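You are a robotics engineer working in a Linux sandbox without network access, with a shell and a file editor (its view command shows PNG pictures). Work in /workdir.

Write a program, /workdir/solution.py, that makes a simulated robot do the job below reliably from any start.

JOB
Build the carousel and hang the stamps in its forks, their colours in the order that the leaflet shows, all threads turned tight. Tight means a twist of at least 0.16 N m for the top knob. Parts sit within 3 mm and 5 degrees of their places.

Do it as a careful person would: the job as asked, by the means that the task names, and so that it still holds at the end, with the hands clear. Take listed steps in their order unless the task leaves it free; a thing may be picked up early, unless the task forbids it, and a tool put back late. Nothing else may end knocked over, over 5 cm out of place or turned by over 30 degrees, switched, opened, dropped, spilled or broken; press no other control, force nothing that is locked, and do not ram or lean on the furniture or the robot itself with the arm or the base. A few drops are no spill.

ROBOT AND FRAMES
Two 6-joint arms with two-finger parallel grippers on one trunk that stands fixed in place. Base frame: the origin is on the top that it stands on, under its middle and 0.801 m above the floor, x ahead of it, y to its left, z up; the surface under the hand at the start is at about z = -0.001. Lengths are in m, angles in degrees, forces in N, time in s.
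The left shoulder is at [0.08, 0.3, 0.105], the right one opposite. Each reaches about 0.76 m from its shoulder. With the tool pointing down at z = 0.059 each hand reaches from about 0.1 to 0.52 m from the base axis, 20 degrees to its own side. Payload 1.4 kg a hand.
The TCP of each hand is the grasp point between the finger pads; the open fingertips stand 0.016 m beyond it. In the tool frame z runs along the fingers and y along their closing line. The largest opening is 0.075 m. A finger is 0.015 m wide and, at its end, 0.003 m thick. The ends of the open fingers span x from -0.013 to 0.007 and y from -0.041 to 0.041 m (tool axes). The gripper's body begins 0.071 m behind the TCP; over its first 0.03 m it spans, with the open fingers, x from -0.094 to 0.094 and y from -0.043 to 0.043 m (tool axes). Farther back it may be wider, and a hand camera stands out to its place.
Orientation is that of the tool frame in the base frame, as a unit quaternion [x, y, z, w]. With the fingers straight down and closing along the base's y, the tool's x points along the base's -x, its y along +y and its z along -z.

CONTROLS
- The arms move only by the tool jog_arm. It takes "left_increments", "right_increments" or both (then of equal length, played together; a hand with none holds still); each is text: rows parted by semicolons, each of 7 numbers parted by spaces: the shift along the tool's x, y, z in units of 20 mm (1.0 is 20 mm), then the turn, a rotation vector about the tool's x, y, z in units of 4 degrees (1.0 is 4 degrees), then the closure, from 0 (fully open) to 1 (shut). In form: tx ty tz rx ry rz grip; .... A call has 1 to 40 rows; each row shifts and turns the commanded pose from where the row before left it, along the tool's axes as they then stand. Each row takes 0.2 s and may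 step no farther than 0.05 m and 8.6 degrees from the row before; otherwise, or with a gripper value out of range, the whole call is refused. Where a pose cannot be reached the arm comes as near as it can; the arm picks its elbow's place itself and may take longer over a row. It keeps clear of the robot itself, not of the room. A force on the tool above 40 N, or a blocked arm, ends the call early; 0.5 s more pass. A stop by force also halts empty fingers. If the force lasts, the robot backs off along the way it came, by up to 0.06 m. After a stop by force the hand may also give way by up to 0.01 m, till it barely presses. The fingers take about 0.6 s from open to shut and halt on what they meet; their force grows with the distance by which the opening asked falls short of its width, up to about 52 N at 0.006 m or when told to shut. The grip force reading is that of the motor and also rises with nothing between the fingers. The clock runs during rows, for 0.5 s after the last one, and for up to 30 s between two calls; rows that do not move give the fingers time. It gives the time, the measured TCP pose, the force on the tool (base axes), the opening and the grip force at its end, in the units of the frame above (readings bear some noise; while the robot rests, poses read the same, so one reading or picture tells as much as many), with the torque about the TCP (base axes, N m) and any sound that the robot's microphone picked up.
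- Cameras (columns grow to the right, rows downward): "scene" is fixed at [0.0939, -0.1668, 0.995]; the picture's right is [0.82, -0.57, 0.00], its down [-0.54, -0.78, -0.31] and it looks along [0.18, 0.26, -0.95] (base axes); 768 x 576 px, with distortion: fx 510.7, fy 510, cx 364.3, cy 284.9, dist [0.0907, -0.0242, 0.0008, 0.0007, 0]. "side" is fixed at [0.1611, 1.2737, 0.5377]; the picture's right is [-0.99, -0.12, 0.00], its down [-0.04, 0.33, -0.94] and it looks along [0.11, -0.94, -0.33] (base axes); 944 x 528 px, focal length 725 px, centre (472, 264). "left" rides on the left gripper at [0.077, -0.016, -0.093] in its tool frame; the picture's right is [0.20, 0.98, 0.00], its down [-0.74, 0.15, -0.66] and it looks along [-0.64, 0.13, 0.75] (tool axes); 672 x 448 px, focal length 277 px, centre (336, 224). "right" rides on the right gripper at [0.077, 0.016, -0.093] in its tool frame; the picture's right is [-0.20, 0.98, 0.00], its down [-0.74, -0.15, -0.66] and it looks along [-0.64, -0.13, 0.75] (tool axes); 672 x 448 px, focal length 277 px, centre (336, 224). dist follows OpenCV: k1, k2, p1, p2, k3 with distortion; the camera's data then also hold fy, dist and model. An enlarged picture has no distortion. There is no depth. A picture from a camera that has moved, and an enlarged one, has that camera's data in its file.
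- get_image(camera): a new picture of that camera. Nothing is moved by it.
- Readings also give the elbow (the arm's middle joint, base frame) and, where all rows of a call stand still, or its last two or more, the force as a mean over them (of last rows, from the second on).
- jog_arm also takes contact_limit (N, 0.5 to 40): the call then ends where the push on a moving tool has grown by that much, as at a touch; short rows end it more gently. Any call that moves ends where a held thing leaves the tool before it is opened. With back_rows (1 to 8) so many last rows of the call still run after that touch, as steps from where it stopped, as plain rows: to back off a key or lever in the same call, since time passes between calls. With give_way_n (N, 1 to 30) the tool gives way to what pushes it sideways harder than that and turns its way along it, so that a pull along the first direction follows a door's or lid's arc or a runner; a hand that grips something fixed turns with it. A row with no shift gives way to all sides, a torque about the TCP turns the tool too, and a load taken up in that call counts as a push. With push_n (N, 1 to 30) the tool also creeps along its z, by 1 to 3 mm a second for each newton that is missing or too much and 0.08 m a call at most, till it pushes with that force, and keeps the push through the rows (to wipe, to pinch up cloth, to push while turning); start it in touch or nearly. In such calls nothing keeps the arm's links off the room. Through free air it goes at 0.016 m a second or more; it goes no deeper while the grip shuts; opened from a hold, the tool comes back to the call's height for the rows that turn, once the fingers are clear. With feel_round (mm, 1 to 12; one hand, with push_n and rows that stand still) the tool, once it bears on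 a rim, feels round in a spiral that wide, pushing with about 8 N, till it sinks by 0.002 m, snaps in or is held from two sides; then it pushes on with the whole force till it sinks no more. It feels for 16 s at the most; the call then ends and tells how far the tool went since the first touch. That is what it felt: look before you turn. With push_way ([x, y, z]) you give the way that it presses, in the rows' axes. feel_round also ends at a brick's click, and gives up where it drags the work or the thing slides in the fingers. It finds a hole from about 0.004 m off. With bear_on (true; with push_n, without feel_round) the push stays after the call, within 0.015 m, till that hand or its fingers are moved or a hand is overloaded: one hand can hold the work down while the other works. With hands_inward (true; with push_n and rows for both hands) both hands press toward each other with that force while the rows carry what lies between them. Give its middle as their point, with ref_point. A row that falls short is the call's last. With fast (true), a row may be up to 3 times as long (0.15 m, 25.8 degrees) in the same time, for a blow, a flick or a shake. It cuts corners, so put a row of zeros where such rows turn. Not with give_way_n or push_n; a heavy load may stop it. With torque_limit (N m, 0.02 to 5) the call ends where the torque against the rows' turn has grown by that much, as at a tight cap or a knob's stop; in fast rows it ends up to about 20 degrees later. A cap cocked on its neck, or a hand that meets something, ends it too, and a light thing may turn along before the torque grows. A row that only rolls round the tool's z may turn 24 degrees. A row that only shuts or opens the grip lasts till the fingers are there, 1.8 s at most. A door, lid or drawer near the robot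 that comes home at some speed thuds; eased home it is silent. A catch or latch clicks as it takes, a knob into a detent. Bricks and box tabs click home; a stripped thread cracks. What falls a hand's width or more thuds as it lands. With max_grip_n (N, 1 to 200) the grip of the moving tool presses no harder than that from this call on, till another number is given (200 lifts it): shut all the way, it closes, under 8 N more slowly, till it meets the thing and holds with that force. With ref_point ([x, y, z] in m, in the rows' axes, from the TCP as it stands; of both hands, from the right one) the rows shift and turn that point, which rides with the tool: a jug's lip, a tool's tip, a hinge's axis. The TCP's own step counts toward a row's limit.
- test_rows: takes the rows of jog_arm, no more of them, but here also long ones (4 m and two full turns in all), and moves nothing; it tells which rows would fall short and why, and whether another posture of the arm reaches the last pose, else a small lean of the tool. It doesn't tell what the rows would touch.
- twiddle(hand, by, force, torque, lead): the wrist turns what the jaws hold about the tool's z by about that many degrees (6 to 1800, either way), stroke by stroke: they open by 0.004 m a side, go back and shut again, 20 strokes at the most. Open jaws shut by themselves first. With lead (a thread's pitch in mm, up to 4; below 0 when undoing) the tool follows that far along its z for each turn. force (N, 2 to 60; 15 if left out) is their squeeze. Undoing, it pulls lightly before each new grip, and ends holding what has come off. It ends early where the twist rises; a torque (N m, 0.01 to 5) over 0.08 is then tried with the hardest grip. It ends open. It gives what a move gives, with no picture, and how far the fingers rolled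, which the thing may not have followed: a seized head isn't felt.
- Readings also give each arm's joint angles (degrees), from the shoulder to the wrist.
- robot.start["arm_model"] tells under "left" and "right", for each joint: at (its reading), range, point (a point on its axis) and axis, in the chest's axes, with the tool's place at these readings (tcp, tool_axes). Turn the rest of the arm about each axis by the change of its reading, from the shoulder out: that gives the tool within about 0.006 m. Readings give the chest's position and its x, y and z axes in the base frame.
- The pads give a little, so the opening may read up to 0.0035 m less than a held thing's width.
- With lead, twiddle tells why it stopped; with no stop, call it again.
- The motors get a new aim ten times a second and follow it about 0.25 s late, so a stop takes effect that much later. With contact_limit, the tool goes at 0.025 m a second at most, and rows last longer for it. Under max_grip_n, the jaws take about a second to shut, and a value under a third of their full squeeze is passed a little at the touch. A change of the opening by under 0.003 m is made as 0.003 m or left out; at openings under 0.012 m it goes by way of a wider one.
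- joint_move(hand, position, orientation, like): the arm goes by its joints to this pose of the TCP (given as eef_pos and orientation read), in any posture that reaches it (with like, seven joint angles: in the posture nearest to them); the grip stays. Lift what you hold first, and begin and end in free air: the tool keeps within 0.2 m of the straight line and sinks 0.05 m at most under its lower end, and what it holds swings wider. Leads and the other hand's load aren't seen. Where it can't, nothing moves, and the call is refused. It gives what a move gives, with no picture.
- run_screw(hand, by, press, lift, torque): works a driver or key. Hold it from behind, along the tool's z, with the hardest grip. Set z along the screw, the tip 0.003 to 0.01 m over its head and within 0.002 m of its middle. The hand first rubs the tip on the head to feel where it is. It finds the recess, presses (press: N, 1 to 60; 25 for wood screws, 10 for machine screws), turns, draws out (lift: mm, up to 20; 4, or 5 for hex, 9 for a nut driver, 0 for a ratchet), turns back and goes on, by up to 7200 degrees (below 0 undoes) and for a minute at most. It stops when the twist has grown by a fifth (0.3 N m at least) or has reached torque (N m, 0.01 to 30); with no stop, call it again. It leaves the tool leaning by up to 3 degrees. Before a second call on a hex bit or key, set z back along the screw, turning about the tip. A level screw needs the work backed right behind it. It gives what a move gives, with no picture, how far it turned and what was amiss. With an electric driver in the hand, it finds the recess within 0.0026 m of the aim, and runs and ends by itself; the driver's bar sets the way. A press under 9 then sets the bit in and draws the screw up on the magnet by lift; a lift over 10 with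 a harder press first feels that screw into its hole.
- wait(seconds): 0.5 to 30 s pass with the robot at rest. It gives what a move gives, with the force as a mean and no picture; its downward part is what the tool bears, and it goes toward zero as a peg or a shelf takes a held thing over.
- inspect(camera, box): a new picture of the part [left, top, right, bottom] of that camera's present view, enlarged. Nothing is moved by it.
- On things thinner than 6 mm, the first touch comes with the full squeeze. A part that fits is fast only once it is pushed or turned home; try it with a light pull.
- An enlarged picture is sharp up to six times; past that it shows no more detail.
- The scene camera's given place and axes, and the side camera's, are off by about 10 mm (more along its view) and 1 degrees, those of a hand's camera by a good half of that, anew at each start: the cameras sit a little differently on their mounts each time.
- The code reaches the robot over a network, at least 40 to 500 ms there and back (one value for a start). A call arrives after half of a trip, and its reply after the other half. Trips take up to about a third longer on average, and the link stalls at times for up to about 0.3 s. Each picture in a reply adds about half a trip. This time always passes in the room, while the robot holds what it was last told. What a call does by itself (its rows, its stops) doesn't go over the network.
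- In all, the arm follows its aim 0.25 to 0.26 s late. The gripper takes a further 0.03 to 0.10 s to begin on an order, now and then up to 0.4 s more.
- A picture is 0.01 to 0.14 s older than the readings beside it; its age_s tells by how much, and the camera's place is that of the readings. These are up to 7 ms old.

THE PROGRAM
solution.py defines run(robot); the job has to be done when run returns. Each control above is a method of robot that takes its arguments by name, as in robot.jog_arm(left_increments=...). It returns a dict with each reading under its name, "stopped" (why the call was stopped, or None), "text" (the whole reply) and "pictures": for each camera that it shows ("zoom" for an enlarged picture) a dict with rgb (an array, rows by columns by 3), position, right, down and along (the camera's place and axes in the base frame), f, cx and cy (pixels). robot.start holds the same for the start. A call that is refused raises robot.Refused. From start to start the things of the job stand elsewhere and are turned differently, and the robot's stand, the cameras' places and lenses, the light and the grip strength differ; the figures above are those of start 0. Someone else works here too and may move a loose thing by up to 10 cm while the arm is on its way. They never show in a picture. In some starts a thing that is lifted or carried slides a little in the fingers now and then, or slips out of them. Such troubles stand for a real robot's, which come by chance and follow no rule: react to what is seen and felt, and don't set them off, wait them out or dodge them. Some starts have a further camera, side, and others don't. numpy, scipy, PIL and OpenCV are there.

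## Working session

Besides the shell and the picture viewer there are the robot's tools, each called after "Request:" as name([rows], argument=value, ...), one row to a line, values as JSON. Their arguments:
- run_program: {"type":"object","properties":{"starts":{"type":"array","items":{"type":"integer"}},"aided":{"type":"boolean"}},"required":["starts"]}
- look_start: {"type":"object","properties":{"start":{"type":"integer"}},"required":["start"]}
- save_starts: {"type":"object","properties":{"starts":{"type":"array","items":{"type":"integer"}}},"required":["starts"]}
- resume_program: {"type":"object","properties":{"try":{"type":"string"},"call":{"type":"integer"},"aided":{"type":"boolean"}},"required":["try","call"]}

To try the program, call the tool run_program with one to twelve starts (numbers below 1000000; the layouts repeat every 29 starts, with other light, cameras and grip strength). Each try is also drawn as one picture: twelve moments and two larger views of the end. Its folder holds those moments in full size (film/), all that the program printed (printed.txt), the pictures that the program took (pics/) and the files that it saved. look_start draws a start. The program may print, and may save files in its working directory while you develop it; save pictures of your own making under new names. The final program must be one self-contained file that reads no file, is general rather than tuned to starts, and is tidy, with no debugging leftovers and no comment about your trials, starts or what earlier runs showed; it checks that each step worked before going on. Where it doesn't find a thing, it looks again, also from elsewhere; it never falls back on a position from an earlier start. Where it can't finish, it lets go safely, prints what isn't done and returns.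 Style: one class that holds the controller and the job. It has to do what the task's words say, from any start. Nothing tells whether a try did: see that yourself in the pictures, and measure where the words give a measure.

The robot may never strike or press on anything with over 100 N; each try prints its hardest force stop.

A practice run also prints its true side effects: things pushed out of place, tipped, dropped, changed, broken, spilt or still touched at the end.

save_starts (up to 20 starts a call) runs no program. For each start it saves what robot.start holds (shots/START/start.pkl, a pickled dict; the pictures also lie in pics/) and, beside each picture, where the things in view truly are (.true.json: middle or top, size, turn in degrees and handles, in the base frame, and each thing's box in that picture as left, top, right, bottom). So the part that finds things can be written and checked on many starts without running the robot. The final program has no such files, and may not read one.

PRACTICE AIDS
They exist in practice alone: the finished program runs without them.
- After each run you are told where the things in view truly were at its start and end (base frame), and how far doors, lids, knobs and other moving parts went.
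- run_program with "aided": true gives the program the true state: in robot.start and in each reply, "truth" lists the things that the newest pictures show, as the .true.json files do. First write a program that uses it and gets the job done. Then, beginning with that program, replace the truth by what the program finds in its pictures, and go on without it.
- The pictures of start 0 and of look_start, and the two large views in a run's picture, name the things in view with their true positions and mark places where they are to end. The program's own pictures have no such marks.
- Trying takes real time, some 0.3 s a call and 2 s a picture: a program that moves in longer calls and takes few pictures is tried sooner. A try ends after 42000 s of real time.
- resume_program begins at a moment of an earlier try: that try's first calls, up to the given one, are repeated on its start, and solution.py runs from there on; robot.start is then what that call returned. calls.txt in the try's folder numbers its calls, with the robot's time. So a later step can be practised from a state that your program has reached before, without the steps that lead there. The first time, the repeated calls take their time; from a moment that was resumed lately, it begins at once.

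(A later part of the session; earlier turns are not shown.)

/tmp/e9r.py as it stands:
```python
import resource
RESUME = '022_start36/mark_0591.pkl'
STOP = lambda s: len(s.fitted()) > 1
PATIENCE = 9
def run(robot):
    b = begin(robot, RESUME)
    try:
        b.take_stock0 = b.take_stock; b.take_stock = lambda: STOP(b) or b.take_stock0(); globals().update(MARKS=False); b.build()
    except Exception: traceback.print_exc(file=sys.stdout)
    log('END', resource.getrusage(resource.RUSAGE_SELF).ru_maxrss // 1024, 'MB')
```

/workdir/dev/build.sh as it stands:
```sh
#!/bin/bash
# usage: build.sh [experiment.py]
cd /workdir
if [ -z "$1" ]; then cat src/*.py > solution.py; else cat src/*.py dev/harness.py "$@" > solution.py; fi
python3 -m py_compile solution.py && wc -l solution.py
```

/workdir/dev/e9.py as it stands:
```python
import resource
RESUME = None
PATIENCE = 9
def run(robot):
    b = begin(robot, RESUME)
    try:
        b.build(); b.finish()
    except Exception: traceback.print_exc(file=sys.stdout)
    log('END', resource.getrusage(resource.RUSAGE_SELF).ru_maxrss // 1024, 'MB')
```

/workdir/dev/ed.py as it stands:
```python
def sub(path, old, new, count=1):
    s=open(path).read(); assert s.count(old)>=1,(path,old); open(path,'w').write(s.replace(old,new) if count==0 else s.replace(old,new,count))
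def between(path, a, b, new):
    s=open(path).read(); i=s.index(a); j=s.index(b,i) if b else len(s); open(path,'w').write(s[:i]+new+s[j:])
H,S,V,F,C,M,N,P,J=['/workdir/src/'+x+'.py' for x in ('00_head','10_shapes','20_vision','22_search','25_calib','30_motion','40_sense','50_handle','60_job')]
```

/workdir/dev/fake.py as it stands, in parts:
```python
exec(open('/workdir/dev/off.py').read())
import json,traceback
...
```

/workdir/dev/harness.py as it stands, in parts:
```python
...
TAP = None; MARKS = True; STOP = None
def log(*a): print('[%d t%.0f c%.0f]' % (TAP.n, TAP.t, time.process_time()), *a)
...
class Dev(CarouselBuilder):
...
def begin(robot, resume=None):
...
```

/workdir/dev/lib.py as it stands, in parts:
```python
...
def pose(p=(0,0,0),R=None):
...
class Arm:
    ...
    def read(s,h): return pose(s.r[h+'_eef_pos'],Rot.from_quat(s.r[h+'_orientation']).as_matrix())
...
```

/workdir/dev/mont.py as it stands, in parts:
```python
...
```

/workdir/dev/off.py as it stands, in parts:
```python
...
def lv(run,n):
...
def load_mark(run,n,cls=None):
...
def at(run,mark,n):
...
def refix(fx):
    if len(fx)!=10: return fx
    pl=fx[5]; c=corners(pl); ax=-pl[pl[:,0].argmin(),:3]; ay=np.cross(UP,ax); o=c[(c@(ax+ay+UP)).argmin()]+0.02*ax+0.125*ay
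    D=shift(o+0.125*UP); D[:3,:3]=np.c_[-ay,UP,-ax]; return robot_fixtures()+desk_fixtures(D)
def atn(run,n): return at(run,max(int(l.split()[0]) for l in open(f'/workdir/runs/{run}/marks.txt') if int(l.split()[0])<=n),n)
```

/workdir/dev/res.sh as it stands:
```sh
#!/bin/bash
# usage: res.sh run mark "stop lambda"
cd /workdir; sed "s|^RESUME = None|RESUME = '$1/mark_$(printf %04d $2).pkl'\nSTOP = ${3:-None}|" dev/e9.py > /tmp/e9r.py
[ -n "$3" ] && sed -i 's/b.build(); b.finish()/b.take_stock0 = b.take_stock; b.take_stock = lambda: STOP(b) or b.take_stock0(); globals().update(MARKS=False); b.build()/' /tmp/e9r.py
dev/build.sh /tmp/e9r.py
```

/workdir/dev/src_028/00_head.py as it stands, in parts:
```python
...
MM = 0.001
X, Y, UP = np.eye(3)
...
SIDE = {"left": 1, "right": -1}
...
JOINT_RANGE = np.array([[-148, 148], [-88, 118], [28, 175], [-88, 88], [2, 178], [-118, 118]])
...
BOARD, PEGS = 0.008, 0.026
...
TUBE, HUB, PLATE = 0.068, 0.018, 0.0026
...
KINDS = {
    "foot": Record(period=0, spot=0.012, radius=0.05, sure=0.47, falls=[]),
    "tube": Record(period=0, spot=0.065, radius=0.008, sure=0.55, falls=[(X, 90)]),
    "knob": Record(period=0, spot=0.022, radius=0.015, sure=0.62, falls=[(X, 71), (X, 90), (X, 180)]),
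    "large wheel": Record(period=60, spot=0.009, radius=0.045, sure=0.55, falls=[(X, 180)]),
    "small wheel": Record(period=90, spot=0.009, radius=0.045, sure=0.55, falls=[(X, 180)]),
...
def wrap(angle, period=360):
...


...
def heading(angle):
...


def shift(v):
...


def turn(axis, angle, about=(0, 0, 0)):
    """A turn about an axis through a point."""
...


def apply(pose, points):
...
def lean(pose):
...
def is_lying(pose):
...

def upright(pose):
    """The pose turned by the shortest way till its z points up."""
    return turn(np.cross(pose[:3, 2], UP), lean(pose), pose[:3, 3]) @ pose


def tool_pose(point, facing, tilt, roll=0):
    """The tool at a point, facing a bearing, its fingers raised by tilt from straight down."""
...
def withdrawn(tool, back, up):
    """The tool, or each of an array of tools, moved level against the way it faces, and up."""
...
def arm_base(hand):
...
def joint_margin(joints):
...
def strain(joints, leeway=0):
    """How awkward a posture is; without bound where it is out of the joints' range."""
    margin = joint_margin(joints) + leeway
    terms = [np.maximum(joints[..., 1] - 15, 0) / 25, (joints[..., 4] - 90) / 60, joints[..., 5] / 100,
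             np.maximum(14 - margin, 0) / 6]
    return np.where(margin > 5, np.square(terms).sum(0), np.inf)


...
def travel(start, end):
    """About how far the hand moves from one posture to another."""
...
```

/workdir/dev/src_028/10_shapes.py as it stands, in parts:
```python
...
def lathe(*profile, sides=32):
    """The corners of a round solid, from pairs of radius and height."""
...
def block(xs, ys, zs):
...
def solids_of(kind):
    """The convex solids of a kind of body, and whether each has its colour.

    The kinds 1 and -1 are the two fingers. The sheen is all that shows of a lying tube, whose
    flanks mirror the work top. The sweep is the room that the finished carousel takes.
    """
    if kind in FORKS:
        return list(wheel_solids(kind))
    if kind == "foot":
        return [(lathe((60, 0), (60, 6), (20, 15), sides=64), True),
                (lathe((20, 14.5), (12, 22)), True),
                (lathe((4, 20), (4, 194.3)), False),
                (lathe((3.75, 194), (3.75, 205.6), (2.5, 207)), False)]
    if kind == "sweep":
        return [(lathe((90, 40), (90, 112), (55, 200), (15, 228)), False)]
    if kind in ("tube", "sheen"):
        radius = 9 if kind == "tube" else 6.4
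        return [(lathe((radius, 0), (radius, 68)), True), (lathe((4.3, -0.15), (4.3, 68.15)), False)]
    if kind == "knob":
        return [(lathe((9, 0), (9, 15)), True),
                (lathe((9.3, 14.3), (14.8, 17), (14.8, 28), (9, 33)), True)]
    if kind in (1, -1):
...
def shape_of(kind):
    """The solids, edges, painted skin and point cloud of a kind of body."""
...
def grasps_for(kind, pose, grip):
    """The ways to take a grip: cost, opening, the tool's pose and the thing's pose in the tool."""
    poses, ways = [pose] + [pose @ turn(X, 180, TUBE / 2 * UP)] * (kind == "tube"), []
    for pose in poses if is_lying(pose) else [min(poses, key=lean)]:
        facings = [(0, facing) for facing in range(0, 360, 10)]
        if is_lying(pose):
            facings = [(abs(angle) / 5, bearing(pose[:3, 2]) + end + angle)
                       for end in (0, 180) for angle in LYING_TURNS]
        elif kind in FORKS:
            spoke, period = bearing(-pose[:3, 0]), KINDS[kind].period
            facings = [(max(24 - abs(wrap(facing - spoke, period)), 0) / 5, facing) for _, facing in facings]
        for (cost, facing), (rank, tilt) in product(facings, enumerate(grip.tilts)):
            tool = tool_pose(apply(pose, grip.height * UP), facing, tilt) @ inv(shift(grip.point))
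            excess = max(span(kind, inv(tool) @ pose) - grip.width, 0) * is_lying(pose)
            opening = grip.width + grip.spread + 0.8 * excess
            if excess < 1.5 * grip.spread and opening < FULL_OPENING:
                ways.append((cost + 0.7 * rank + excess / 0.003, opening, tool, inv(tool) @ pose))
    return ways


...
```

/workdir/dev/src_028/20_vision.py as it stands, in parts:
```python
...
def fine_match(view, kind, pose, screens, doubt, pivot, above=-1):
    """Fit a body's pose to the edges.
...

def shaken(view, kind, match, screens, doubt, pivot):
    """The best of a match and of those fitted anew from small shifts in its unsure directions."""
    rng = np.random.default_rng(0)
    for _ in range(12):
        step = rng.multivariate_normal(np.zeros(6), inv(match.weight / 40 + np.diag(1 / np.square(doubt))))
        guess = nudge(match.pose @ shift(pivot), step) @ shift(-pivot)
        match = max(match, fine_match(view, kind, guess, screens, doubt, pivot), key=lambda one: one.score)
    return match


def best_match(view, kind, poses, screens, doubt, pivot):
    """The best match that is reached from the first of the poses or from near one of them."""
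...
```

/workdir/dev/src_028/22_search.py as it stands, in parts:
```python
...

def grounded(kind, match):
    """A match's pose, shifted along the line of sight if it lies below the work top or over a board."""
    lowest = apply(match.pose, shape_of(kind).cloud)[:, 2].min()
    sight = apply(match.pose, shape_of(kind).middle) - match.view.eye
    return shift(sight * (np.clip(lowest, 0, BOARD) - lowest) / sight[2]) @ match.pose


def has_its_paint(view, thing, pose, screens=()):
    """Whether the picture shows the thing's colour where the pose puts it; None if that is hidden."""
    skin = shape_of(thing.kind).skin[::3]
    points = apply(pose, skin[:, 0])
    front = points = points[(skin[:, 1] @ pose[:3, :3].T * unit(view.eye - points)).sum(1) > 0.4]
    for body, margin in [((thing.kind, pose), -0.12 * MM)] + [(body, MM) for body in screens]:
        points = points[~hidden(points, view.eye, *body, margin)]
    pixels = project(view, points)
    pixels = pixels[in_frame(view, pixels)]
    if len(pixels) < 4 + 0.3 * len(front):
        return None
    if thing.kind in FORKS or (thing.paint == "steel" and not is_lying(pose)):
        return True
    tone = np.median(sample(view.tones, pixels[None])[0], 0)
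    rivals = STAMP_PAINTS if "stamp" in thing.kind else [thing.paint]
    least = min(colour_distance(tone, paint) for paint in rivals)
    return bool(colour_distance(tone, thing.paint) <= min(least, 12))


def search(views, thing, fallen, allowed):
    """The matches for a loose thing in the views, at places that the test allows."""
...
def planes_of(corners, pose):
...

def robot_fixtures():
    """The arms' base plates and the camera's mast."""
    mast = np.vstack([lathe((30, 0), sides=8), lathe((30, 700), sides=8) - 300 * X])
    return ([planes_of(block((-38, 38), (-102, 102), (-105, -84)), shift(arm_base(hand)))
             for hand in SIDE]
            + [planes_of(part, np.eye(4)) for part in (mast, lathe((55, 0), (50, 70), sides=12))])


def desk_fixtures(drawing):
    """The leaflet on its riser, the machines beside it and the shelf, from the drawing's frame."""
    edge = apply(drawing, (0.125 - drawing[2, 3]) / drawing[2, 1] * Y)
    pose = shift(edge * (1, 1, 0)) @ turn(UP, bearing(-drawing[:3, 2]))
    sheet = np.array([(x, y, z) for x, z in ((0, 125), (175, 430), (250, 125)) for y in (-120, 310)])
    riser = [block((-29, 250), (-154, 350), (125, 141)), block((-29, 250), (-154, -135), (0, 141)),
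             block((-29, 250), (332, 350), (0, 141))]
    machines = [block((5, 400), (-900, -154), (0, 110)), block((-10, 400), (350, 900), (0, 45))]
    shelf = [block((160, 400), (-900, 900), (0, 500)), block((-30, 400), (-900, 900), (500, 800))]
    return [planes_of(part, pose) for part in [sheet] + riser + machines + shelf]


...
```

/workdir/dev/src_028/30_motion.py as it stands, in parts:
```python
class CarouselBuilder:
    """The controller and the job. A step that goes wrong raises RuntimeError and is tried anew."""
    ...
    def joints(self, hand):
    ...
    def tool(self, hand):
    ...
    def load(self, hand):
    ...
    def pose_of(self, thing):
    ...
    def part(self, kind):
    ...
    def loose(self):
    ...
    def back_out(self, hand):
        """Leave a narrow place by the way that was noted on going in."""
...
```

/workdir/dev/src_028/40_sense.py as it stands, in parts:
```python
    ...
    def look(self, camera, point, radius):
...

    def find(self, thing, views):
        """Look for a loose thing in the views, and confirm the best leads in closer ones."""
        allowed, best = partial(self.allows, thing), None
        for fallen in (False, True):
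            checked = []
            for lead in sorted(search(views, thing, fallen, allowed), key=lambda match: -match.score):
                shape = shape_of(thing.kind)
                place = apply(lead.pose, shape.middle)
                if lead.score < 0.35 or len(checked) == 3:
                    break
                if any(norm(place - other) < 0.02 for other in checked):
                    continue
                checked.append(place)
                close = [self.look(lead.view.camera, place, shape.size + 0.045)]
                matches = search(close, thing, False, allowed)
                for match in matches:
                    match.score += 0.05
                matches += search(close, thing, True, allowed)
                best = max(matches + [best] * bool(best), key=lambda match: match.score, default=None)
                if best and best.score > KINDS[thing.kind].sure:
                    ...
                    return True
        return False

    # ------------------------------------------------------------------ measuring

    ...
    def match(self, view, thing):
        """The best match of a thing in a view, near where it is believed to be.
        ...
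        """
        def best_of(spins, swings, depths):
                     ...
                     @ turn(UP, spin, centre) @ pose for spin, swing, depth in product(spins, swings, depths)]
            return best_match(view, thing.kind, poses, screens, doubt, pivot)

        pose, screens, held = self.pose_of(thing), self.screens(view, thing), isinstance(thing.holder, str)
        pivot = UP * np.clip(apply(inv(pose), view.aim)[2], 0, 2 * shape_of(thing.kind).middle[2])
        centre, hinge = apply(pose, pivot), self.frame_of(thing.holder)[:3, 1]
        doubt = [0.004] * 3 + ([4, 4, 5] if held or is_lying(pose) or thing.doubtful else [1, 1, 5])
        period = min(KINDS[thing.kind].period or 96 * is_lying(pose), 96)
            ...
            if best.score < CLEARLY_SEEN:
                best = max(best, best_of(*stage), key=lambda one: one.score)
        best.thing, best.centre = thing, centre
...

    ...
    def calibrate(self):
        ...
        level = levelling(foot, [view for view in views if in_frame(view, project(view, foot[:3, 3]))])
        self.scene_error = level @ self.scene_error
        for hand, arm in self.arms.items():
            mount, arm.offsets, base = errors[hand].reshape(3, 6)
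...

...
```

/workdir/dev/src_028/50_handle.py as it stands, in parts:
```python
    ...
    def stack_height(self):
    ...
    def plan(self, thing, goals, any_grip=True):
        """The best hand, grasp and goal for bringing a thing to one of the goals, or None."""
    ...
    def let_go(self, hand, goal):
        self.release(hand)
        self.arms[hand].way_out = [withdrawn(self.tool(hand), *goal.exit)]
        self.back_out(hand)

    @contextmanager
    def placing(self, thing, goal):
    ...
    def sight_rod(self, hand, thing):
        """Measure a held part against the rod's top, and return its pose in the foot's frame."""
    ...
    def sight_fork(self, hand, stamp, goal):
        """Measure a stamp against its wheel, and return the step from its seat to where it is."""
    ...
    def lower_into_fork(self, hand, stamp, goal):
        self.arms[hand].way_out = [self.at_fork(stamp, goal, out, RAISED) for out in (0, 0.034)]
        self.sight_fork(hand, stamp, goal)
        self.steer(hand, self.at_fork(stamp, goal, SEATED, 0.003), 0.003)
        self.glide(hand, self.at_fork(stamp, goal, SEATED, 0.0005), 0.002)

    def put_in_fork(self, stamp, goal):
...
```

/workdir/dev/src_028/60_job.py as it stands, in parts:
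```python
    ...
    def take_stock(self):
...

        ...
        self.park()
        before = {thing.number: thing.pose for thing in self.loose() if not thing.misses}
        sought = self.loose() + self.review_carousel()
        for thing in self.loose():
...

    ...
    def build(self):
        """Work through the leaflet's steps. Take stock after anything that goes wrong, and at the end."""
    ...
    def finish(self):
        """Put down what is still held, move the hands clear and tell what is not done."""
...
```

View /tmp/m.png

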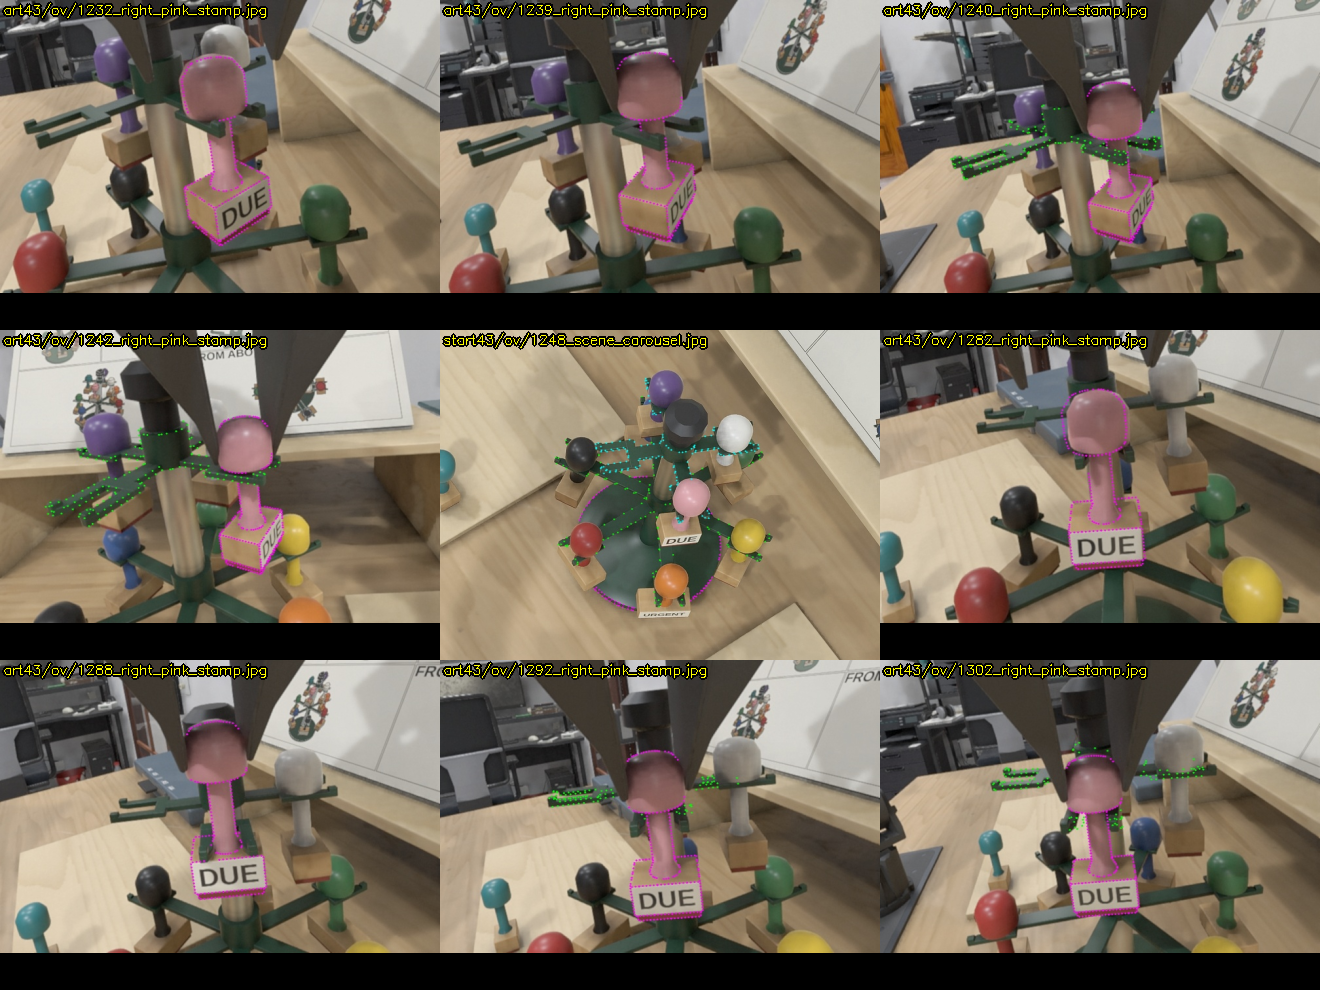

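```bash
cd /workdir && python3 dev/mont.py /tmp/m.png 2 640 runs/029_start43/ov/{0649,0650,0656,0657}*; grep "^6[3-5][0-9] " runs/029_start43/match.txt | grep -v steer
```

```text
635 right small wheel 0.76 [ 0.1 -0.3  0.4 -0.1 -0.   0.1]
635 right foot 0.66 [ 1.5  1.2 -0.   0.1  0.1  0.7]
635 left small wheel 0.64 [-1.7 -1.7 -4.2  0.1  0.6  0.2]
635 left foot 0.44 [-0.6 -2.9  3.4  0.5 -0.4 -0.3]
640 right small wheel 0.74 [ 6.2  4.6 -1.9  0.2 -0.6 -0.3]
640 right foot 0.58 [ 5.9  4.4 -4.  -0.   0.1 -0.1]
640 left small wheel 0.71 [ 4.8  2.7 -7.   0.4  0.3 -0.2]
640 left foot 0.42 [-1.3  7.5 -3.3 -1.1  0.6 -0.5]
644 right small wheel 0.75 [ 1.   0.8 -0.3 -0.  -0.2 -0.1]
644 right foot 0.62 [ 2.   3.7 -1.6 -0.3  0.  -0.1]
644 left small wheel 0.73 [ 0.5 -1.5 -5.5  0.1  0.7 -0.4]
644 left foot 0.48 [ 0.   2.3 -3.3  0.1 -0.   0.3]
650 right small wheel 0.75 [ 3.8  3.  -1.1  0.2 -0.4 -0.1]
650 right foot 0.61 [ 5.4  3.  -3.9  0.1  0.3 -0.5]
650 left small wheel 0.73 [ 3.1  0.6 -5.4  0.3  0.4 -0.1]
650 left foot 0.43 [-1.3  3.8 -0.8  0.1 -0.  -0.4]
657 right small wheel 0.74 [ 6.1  4.5 -1.3  0.1 -0.5 -0.5]
657 right foot 0.64 [ 4.4  4.4 -1.  -0.4 -0.3  0. ]
657 left small wheel 0.69 [ 4.6  2.4 -6.7  0.3  0.3 -0.1]
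657 left foot 0.39 [ 2.8  4.7 -4.8 -0.3  0.1  0. ]
```

View /tmp/m.png

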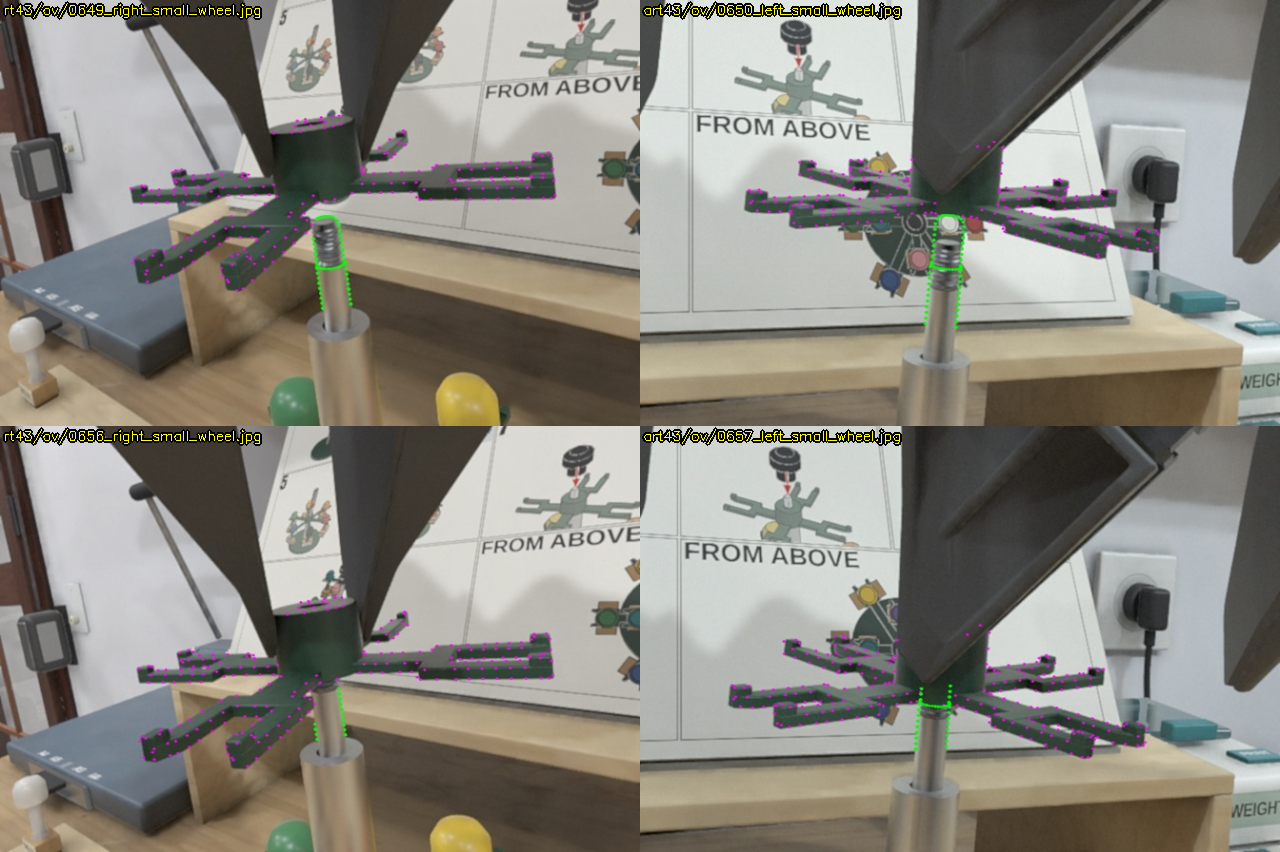

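```bash
cd /workdir && cat > dev/rodre.py <<'E'
exec(open('/workdir/dev/off.py').read())
for run in sys.argv[2:]:
    marks=[int(l.split()[0]) for l in open(f'runs/{run}/marks.txt')]
    ns=[int(l[1:].split()[0]) for l in open(f'runs/{run}/log.txt') if '  rod ' in l]
    for m,m2 in zip(marks,marks[1:]):
        mine=[n for n in ns if m<n<m2]
        if not mine: continue
        b=load_mark(run,m); hand=[h for h in SIDE if b.load(h)][0]; t=b.load(hand)
        if t.kind[:5] not in sys.argv[1]: continue
        out=[]
        for n in mine:
            b.reply=at(run,m,n).reply; vs=[lv(run,n-1),lv(run,n)]; b.look=lambda *a: vs.pop(0); sc=[]
            def mt(v,th):
                r=CarouselBuilder.match(b,v,th)
                if th is b.foot: sc.append(round(r.score*100))
                return r
            b.match=mt
            try: r=b.sight_rod(hand,t); out.append('%.1f,%.1f,%.0f%s'%(*r[:3,3]*1000,str(sc).replace(' ','')))
            except RuntimeError: out.append('X%s'%sc)
        print(run[-2:],t.kind[:5],' '.join(out))
E
python3 dev/rodre.py small,knob 029_start43 029_start42 029_start32 029_start29 022_start36 022_start40
cat > /tmp/e.py <<'E'
exec(open('/workdir/dev/ed.py').read())
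sub(S,'''    flanks mirror the work top. The sweep is the room that the finished carousel takes.
''','''    flanks mirror the work top. The column is the foot with both tubes on it, and the sweep is
    the room that the finished carousel takes.
''')
sub(S,'''    if kind == "sweep":''','''    if kind == "column":
        return solids_of("foot") + [(lathe((9, 22), (9, 176)), False)]
    if kind == "sweep":''')
sub(N,'return best_match(view, thing.kind, poses, screens, doubt, pivot)','return best_match(view, kind, poses, screens, doubt, pivot)')
sub(N,'''        pivot = UP * np.clip(''','''        kind = thing.kind
        if thing is self.foot and self.stack_height() > 2 * TUBE:
            kind, screens = "column", [body for body in screens if body[0] != "tube"]
        pivot = UP * np.clip(''')
E
python3 /tmp/e.py; echo; python3 dev/rodre.py small,knob 029_start43 029_start42 029_start32 029_start29 022_start36 022_start40
```

```text
43 small -0.8,0.5,222[67,43] 2.7,1.2,213[58,41] -0.9,-2.4,211[61,50] 0.1,0.5,212[60,44] 3.3,2.3,198[59,39]
43 small -1.3,-2.0,219[67,64] 0.3,0.5,213[69,57] -0.6,-0.8,197[66,49]
43 knob -2.9,1.0,227[68,37] 0.5,-0.1,212[65,43] -0.1,0.5,202[55,48]
42 small 3.6,1.0,224[65,58] -0.5,0.4,211[75,54] -0.6,-0.0,200[81,65]
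42 knob 2.0,-0.5,228[66,51] 0.0,-0.4,210[60,45] 0.2,0.1,203[58,39]
32 small -4.3,-3.2,227[71,63] 0.7,1.4,213[99,59] 1.7,0.9,211[86,60] 0.8,-0.1,211[84,59] 0.1,-0.6,199[70,80]
32 knob 2.3,2.9,227[62,50] -0.3,0.5,210[72,33] -0.2,-0.9,206[66,36]
29 small -1.2,0.4,225[70,58] -0.9,0.2,210[66,56] -0.8,-0.1,212[63,61] -0.2,-0.7,199[69,72]
29 knob 2.9,-0.9,228[59,53] -0.5,0.2,211[64,48] 0.3,0.4,202[34,45]
36 small 1.2,0.5,227[54,53] -1.0,0.9,211[64,51] 0.1,0.2,211[60,49] 0.3,0.1,198[81,63]
36 knob -0.3,0.3,226[72,57] 0.0,0.8,212[57,57] 0.1,0.2,202[48,0]
40 small 0.2,0.8,224[63,76] 1.0,-0.3,212[62,68] 1.3,-0.4,212[64,64] 0.0,0.3,213[63,67] 0.2,-0.9,197[77,63]
40 knob -0.7,0.5,227[63,67] 0.0,0.2,212[68,78] -0.2,-0.2,202[64,34]

43 small -1.5,0.0,225[67,48] -0.1,-1.0,214[61,45] -1.0,-2.6,213[68,50] -0.4,-0.1,216[65,50] -0.6,-1.2,200[66,41]
43 small -1.2,-1.9,219[67,60] 0.4,0.6,213[68,56] -0.3,-0.9,197[78,51]
43 knob -2.6,1.4,227[64,66] 0.5,0.4,212[61,63] -0.3,0.1,203[69,69]
42 small 3.6,0.8,224[69,68] -0.6,0.3,211[73,69] -0.6,-0.0,200[80,73]
42 knob 2.2,-0.4,227[69,65] 0.3,-0.0,211[69,56] 0.3,0.0,203[76,62]
32 small -4.5,-3.1,228[65,65] 0.7,1.4,213[74,66] 1.2,0.9,211[74,65] 0.9,0.0,212[73,66] 0.1,-0.5,199[81,71]
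32 knob 2.4,2.9,227[71,64] -0.1,0.6,211[73,64] 0.1,-0.9,206[78,68]
29 small -1.1,0.4,225[75,62] -1.2,0.2,210[72,57] -0.2,0.2,212[71,57] -0.1,-0.7,199[76,61]
29 knob 2.8,-0.8,228[65,73] -0.6,0.2,211[68,63] 0.2,-0.2,202[78,72]
36 small 1.2,0.5,227[69,69] -0.9,0.8,211[68,70] 0.1,0.5,211[65,71] 0.3,0.1,199[65,79]
36 knob -0.3,0.4,225[86,61] -0.4,0.1,211[73,57] -0.0,-0.2,202[82,56]
40 small 0.7,0.5,224[64,65] 1.4,-0.5,212[64,66] 1.3,-0.5,212[68,63] 0.2,0.3,213[64,64] -0.3,-0.7,198[69,65]
40 knob -0.8,0.4,226[53,66] -0.0,0.1,212[65,65] 0.2,-0.0,202[85,67]
```

```bash
cd /workdir && cat > /tmp/e.py <<'E'
exec(open('/workdir/dev/ed.py').read())
between(F,'def robot_fixtures','def desk_fixtures','''def robot_fixtures(pose):
    """The arms' bases and the camera's mast."""
    mast = np.vstack([lathe((30, 0), sides=8), lathe((30, 700), sides=8) - 300 * X])
    bases = [block((-41, 41), (-105, 105), (-105, -52)) + arm_base(hand) / MM for hand in SIDE]
    return [planes_of(part, pose) for part in bases + [mast, lathe((55, 0), (50, 70), sides=12)]]


''')
sub(M,'robot_fixtures()','robot_fixtures(np.eye(4))')
sub(N,'''        self.scene_error = level @ self.scene_error
''','''        self.scene_error, self.fixtures = level @ self.scene_error, robot_fixtures(level)
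''')
sub(H,'''    margin = joint_margin(joints) + leeway
''','''    margin = np.minimum(joint_margin(joints), (joints[..., 2] - JOINT_RANGE[2, 0]) / 2.5) + leeway
''')
sub(P,'''        self.arms[hand].way_out = [withdrawn(self.tool(hand), *goal.exit)]
        self.back_out(hand)
''','''        self.arms[hand].way_out = [withdrawn(self.tool(hand), *goal.exit)]
        with suppress(RuntimeError):
            self.back_out(hand)
''')
sub(P,'''            self.sight_fork(hand, stamp, goal)
            start, axis =''','''            self.sight_fork(hand, stamp, goal)
            if not self.plan(stamp, [goal]):
                raise RuntimeError(f"the {stamp.name} has turned in the fingers")
            start, axis =''')
sub(J,'''for thing in self.loose() if not thing.misses}''','''for thing in self.loose()
                  if not thing.misses and thing.pose[2, 3] < BOARD + PEGS}''')
between(F,'def grounded','def has_its_paint','''def grounded(view, kind, pose):
    """The pose, shifted along the line of sight if it lies below the work top or over a board."""
    lowest = apply(pose, shape_of(kind).cloud)[:, 2].min()
    sight = apply(pose, shape_of(kind).middle) - view.eye
    return shift(sight * (np.clip(lowest, 0, BOARD) - lowest) / sight[2]) @ pose


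def propped(kind, match):
    """The best match near a poor one, for a thing that may rest aslant on something."""
    view, middle = match.view, shape_of(kind).middle
    tip = partial(turn, about=apply(match.pose, middle))
    poses = [grounded(view, kind, tip(heading(way), tilt) @ tip(UP, spin) @ match.pose)
             for tilt, way, spin in product((8, 16, 24), range(0, 360, 30), (0, -6, 6))]
    match = best_match(view, kind, poses, (), [0.006] * 3 + [5] * 3, middle)
    match.view = view
    return match


''')
between(N,'    def find(self','    # ------------------------------------------------------------------ measuring','''    def sightings(self, thing, views):
        """Matches for a loose thing in closer views of the best leads: standing, lying, then aslant."""
        allowed, shape, poor = partial(self.allows, thing), shape_of(thing.kind), []
        for fallen in (False, True):
            checked = []
            for lead in best_first(search(views, thing, fallen, allowed)):
                place = apply(lead.pose, shape.middle)
                if lead.score < 0.3 or len(checked) == 3:
                    break
                if any(norm(place - other) < 0.02 for other in checked):
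                    continue
                checked.append(place)
                close = [self.look(lead.view.camera, place, shape.size + 0.045)]
                standing = search(close, thing, False, allowed)
                for match in standing:
                    match.score += 0.05
                for match in best_first(standing + search(close, thing, True, allowed))[:1]:
                    poor.append(match)
                    yield match
        for match in best_first(poor)[:3]:
            match = propped(thing.kind, match)
            if has_its_paint(match.view, thing, match.pose):
                yield match

    def find(self, thing, views):
        """Look for a loose thing in the views. Tell whether it was found."""
        for match in self.sightings(thing, views):
            if match.score > KINDS[thing.kind].sure:
                thing.holder, thing.doubtful = None, False
                thing.pose = grounded(match.view, thing.kind, match.pose)
                return True
        return False

''')
sub(V,'def shaken(','''def best_first(matches):
    return sorted(matches, key=lambda match: -match.score)


def shaken(''')
sub(V,'''match = max(match, fine_match(view, kind, guess, screens, doubt, pivot), key=lambda one: one.score)''','''match = best_first([match, fine_match(view, kind, guess, screens, doubt, pivot)])[0]''')
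sub(N,'best = max(best, best_of(*stage), key=lambda one: one.score)','best = best_first([best, best_of(*stage)])[0]')
sub(N,'if held or is_lying(pose) or thing.doubtful else','if held or is_aslant(pose) or thing.doubtful else')
sub(H,'def upright(','''def is_aslant(pose):
    return 4 < lean(pose) < 176


def upright(''')
sub(S,'''            tool = tool_pose(apply(pose, grip.height * UP), facing, tilt) @ inv(shift(grip.point))
''','''            tool = shift(apply(pose, grip.height * UP)) @ slant @ tool_pose(0, facing, tilt) @ inv(shift(grip.point))
''')
sub(S,'''        facings = [(0, facing) for facing in range(0, 360, 10)]
''','''        facings, slant = [(0, facing) for facing in range(0, 360, 10)], np.eye(4)
''')
sub(S,'''facing) for _, facing in facings]
''','''facing) for _, facing in facings]
            slant = turn(np.cross(UP, pose[:3, 2]), wrap(lean(pose), 180))
''')
E
python3 /tmp/e.py; sed -i 's/robot_fixtures()/robot_fixtures(np.eye(4))/' dev/*.py; python3 - <<'E'
exec(open('dev/off.py').read())
b=atn('029_start30',260); t=b.part('large wheel')
for n in (277,278):
    v=lv('029_start30',n); ms=best_first(search([v],t,False,lambda p:True)+search([v],t,True,lambda p:True))
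    print([(round(m.score,2),round(lean(m.pose))) for m in ms][:5]); t0=time.time()
    for m in ms[:3]:
        m=propped(t.kind,m); print(round(m.score,2),m.pose[:3,2],apply(m.pose,9*MM*UP)*1000,time.time()-t0)
E
```

```text
[(np.float64(0.37), 180), (np.float64(0.31), 0), (np.float64(0.27), 0), (np.float64(0.26), 180)]
0.64 [-0.12  0.12 -0.99] [335.72 -68.38  12.85] 0.38771820068359375
0.68 [ 0.12 -0.12  0.99] [338.29 -71.46  23.89] 0.7980268001556396
0.68 [ 0.12 -0.12  0.99] [338.15 -71.23  24.65] 1.2211382389068604
[(np.float64(0.39), 180), (np.float64(0.31), 0), (np.float64(0.26), 180), (np.float64(0.25), 0)]
0.63 [-0.12  0.12 -0.99] [335.78 -68.49  12.43] 0.3956747055053711
0.67 [ 0.12 -0.12  0.99] [337.68 -70.49  26.96] 0.8040027618408203
0.63 [-0.12  0.12 -0.99] [335.81 -68.53  12.31] 1.1662113666534424
```

```bash
cd /workdir && cat > /tmp/e.py <<'E'
exec(open('/workdir/dev/ed.py').read())
between(N,'                for match in best_first(standing +','    def find(self','''                matches = best_first(standing + search(close, thing, True, allowed))
                yield from matches
                poor += matches[:3]
        for match in best_first(propped(thing.kind, match) for match in best_first(poor)[:6]):
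            if has_its_paint(match.view, thing, match.pose):
                yield match

''')
E
python3 /tmp/e.py; cat runs/029_start30/marks.txt | head -4 | tr '\n' ' '; dev/res.sh 029_start30 250
```

```text
148 0148 173 0173 237 0237 250 0250 2390 solution.py
```

Request:
resume_program(try="029_start30", call=250)

```text
start 30: the program ran to its end; ended at 1290 s after 835 calls; force stops 0; side effects: none; picture: runs/032_start30/film.png
truly, at the start (base frame, m): carousel foot middle [0.384, 0.1, 0.097], turned 168.0 degrees; spacer tube middle [0.169, -0.141, 0.028], turned 38.0 degrees; large wheel middle [0.339, -0.07, 0.011], turned -100.0 degrees; office stamp middle [0.382, 0.331, 0.036], turned -100.0 degrees; office stamp middle [0.454, 0.364, 0.036], turned -34.0 degrees; office stamp middle [0.408, 0.472, 0.036], turned -100.0 degrees; office stamp middle [0.329, 0.468, 0.036], turned -173.0 degrees; office stamp middle [0.315, 0.343, 0.036], turned -100.0 degrees; office stamp middle [0.369, 0.26, 0.036], turned -100.0 degrees; spacer tube middle [0.261, -0.187, 0.036], turned -132.0 degrees; small wheel middle [0.34, -0.23, 0.011], turned -100.0 degrees; office stamp middle [0.478, 0.433, 0.036], turned -170.0 degrees; office stamp middle [0.344, 0.413, 0.036], turned 87.0 degrees; office stamp middle [0.436, 0.215, 0.036], turned 153.0 degrees; office stamp middle [0.425, 0.418, 0.036], turned -118.0 degrees; top knob middle [0.245, 0.138, 0.011], turned -160.0 degrees
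truly, at the end (base frame, m): carousel foot middle [0.389, 0.108, 0.097], turned 113.0 degrees; spacer tube middle [0.389, 0.107, 0.05], turned 42.0 degrees; large wheel middle [0.388, 0.108, 0.093], turned 91.0 degrees; office stamp middle [0.326, 0.07, 0.073], turned -59.0 degrees; office stamp middle [0.39, 0.037, 0.073], turned 1.0 degrees; office stamp middle [0.45, 0.073, 0.073], turned 61.0 degrees; office stamp middle [0.449, 0.145, 0.073], turned -58.0 degrees; office stamp middle [0.386, 0.178, 0.073], turned -179.0 degrees; office stamp middle [0.326, 0.142, 0.073], turned -119.0 degrees; spacer tube middle [0.389, 0.108, 0.136], turned -144.0 degrees; small wheel middle [0.389, 0.108, 0.179], turned 25.0 degrees; office stamp middle [0.353, 0.091, 0.159], turned 115.0 degrees; office stamp middle [0.408, 0.071, 0.159], turned -155.0 degrees; office stamp middle [0.426, 0.126, 0.159], turned 117.0 degrees; office stamp middle [0.372, 0.144, 0.159], turned -154.0 degrees; top knob middle [0.389, 0.108, 0.205], turned -167.0 degrees
```

```bash
cd /workdir; dev/S 032; dev/R 032 250 330 | head -30
```

```text
== runs/032_start30
  stop@253(stopped in row 4 (left hand): the held thing left the tool; the commanded pose is ) 
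  <253> Looking again: the large wheel slipped out of the fingers.
   lar:l5 red:l2 ora:l3 yel:l6 ~90red:l9 bla:l2 blu:l3 ~60blu:l8 gre:l4 tub:l1 sma:l4 kno:l2 pur:l2 ~-90pur:l18 tea:l6 ~-60tea:l10 pin:l2 ~-60pin:l8 whi:l5 
  <1075> The carousel is built and filled.
   END n1085 t1289 c122 345 MB
[253 t250 c1] STOPPED stopped in row 4 (left hand): the held thing left the tool; the commanded pose is now the measured one
Looking again: the large wheel slipped out of the fingers.
[289 t270 c11] PICK large wheel left cost 5.2 grip 14/16 pick -70/33 place 20/42 [338. -68. 40.] [377. 104. 120.] 0
[293 t280 c12] see large wheel [0.76] [1.2 -0.7 4.1 -0.4 -0. 0.]
[296 t284 c12] see large wheel [0.81] [-1.5 -1.5 -0.8 0.2 0.2 -0.3]
[301 t290 c13] see large wheel [0.79] [-0.5 -0. 0. 0.1 -0.2 0.1]
[308 t303 c14] rod [-1.4 -1.3 222.6] lean 0.3 [0.78, 0.8, 0.65, 0.63]
[314 t308 c15] rod [-1.5 -0.3 212.3] lean 0.2 [0.77, 0.76, 0.66, 0.67]
[317 t310 c16] rod [-0.1 0.5 212.] lean 0.1 [0.76, 0.8, 0.67, 0.67]
[322 t315 c16] down 199 True [0.7, 0.6, 0.1, -0.1, -0.1]
[324 t315 c17] rod [-1.2 0.1 199.4] lean 0.1 [0.76, 0.89, 0.7, 0.69]
```

```bash
cd /workdir && ls runs/029_start29 | grep -v mark_ | tr '\n' ' '; ls shots | tr '\n' ' '; echo; for s in 29 30 32 42 43; do echo -n "$s: "; grep "find" runs/029_start$s/log.txt | head -16 | sed -E 's/.*find ([a-z]+).*array\(\[ *([-0-9]+)[.0-9 ]*, *([-0-9]+).*/\1 \2,\3;/' | tr '\n' ' '; echo; done
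```

```text
calls.txt film film.png joints.txt log.txt marks.txt match.txt ov pics printed.txt replies.txt solution.py views 0 1 10 11 12 13 14 3 4 5 6 7 8 9 
29: foot 394,87; red 376,314; orange 443,365; yellow 400,456; green 358,483; blue 327,341; black 363,243; white 390,390; purple 321,397; teal 426,229; pink 432,317; large 335,-87; small 336,-245; tube 228,-219; tube 206,-80; knob 224,129; 
30: foot 377,102; red 376,334; orange 448,368; yellow 401,477; green 321,471; blue 308,346; black 363,263; white 470,437; purple 337,417; teal 430,218; pink 417,422; large 333,-66; small 336,-227; tube 257,-185; tube 164,-138; knob 238,140; 
32: foot 308,151; red 225,360; orange 337,439; yellow 267,485; green 194,500; blue 333,369; black 281,291; white 330,510; purple 200,428; teal 212,285; pink 268,433; large 337,-37; small 371,-211; tube 206,-146; tube 231,-207; knob 170,150; 
42: foot 292,217; red 259,433; orange 291,516; yellow 210,575; green 160,544; blue 170,421; black 343,346; white 277,586; purple 156,492; teal 212,350; pink 240,500; large 335,37; small 394,-111; tube 246,-140; tube 169,81; knob 182,12; 
43: foot 306,140; red 215,348; orange 349,414; yellow 303,509; green 217,494; blue 335,344; black 273,275; white 353,486; purple 213,422; teal 205,278; pink 280,418; large 283,-58; small 304,-216; tube 156,-204; tube 121,-11; knob 158,-90; 
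```

```bash
cd /workdir && cat > dev/e14.py <<'E'
import resource
RESUME = None
PATIENCE = 12
CHANCE, FAR = 0.3, 0.25
_play, _go = Dev.play, Dev.go
def go(s, hand, goal, *a):
    s.inject = s.load(hand) and s.pose_of(s.load(hand))[2, 3] < 0.09 and vars(s.load(hand)).get('slips', 0) < 1
    try: return _go(s, hand, goal, *a)
    finally: s.inject = False
def play(s, hand, postures, *a, **k):
    rng = np.random.default_rng([TAP.n, int(s.robot.start['left_eef_pos'][2] * 1e4)])
    if vars(s).get('inject') and rng.random() < CHANCE:
        s.inject = False; arm = s.arms[hand]; s.load(hand).slips = 1
        pts = np.vstack([np.linspace(a_, b, int(travel(a_, b) / 0.01) + 2)[1:] for a_, b in zip([arm.aim] + list(postures), postures)])
        n = int(rng.integers(1, max(len(pts) - 3, 2)) if rng.random() < FAR else 0)
        if n: _play(s, hand, list(pts[:n][::-1][::3][::-1]))
        log('SOUND inject', 'SLIP', s.load(hand).name[:3], (s.pose_of(s.load(hand))[:3, 3] * 1000).round().astype(int).tolist())
        arm.opening = 0.06
        return _play(s, hand, list(pts[n:n + 5]))
    s.inject = False
    return _play(s, hand, postures, *a, **k)
Dev.play, Dev.go = play, go
def run(robot):
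    b = begin(robot, RESUME)
    try:
        b.build(); b.finish()
    except Exception: traceback.print_exc(file=sys.stdout)
    log('END', resource.getrusage(resource.RUSAGE_SELF).ru_maxrss // 1024, 'MB')
E
dev/build.sh dev/e14.py; rm -rf runs/00[2-9]_* runs/01[0-7]_*/{pics,film}; du -sh runs
```

```text
2408 solution.py
11G	runs
```

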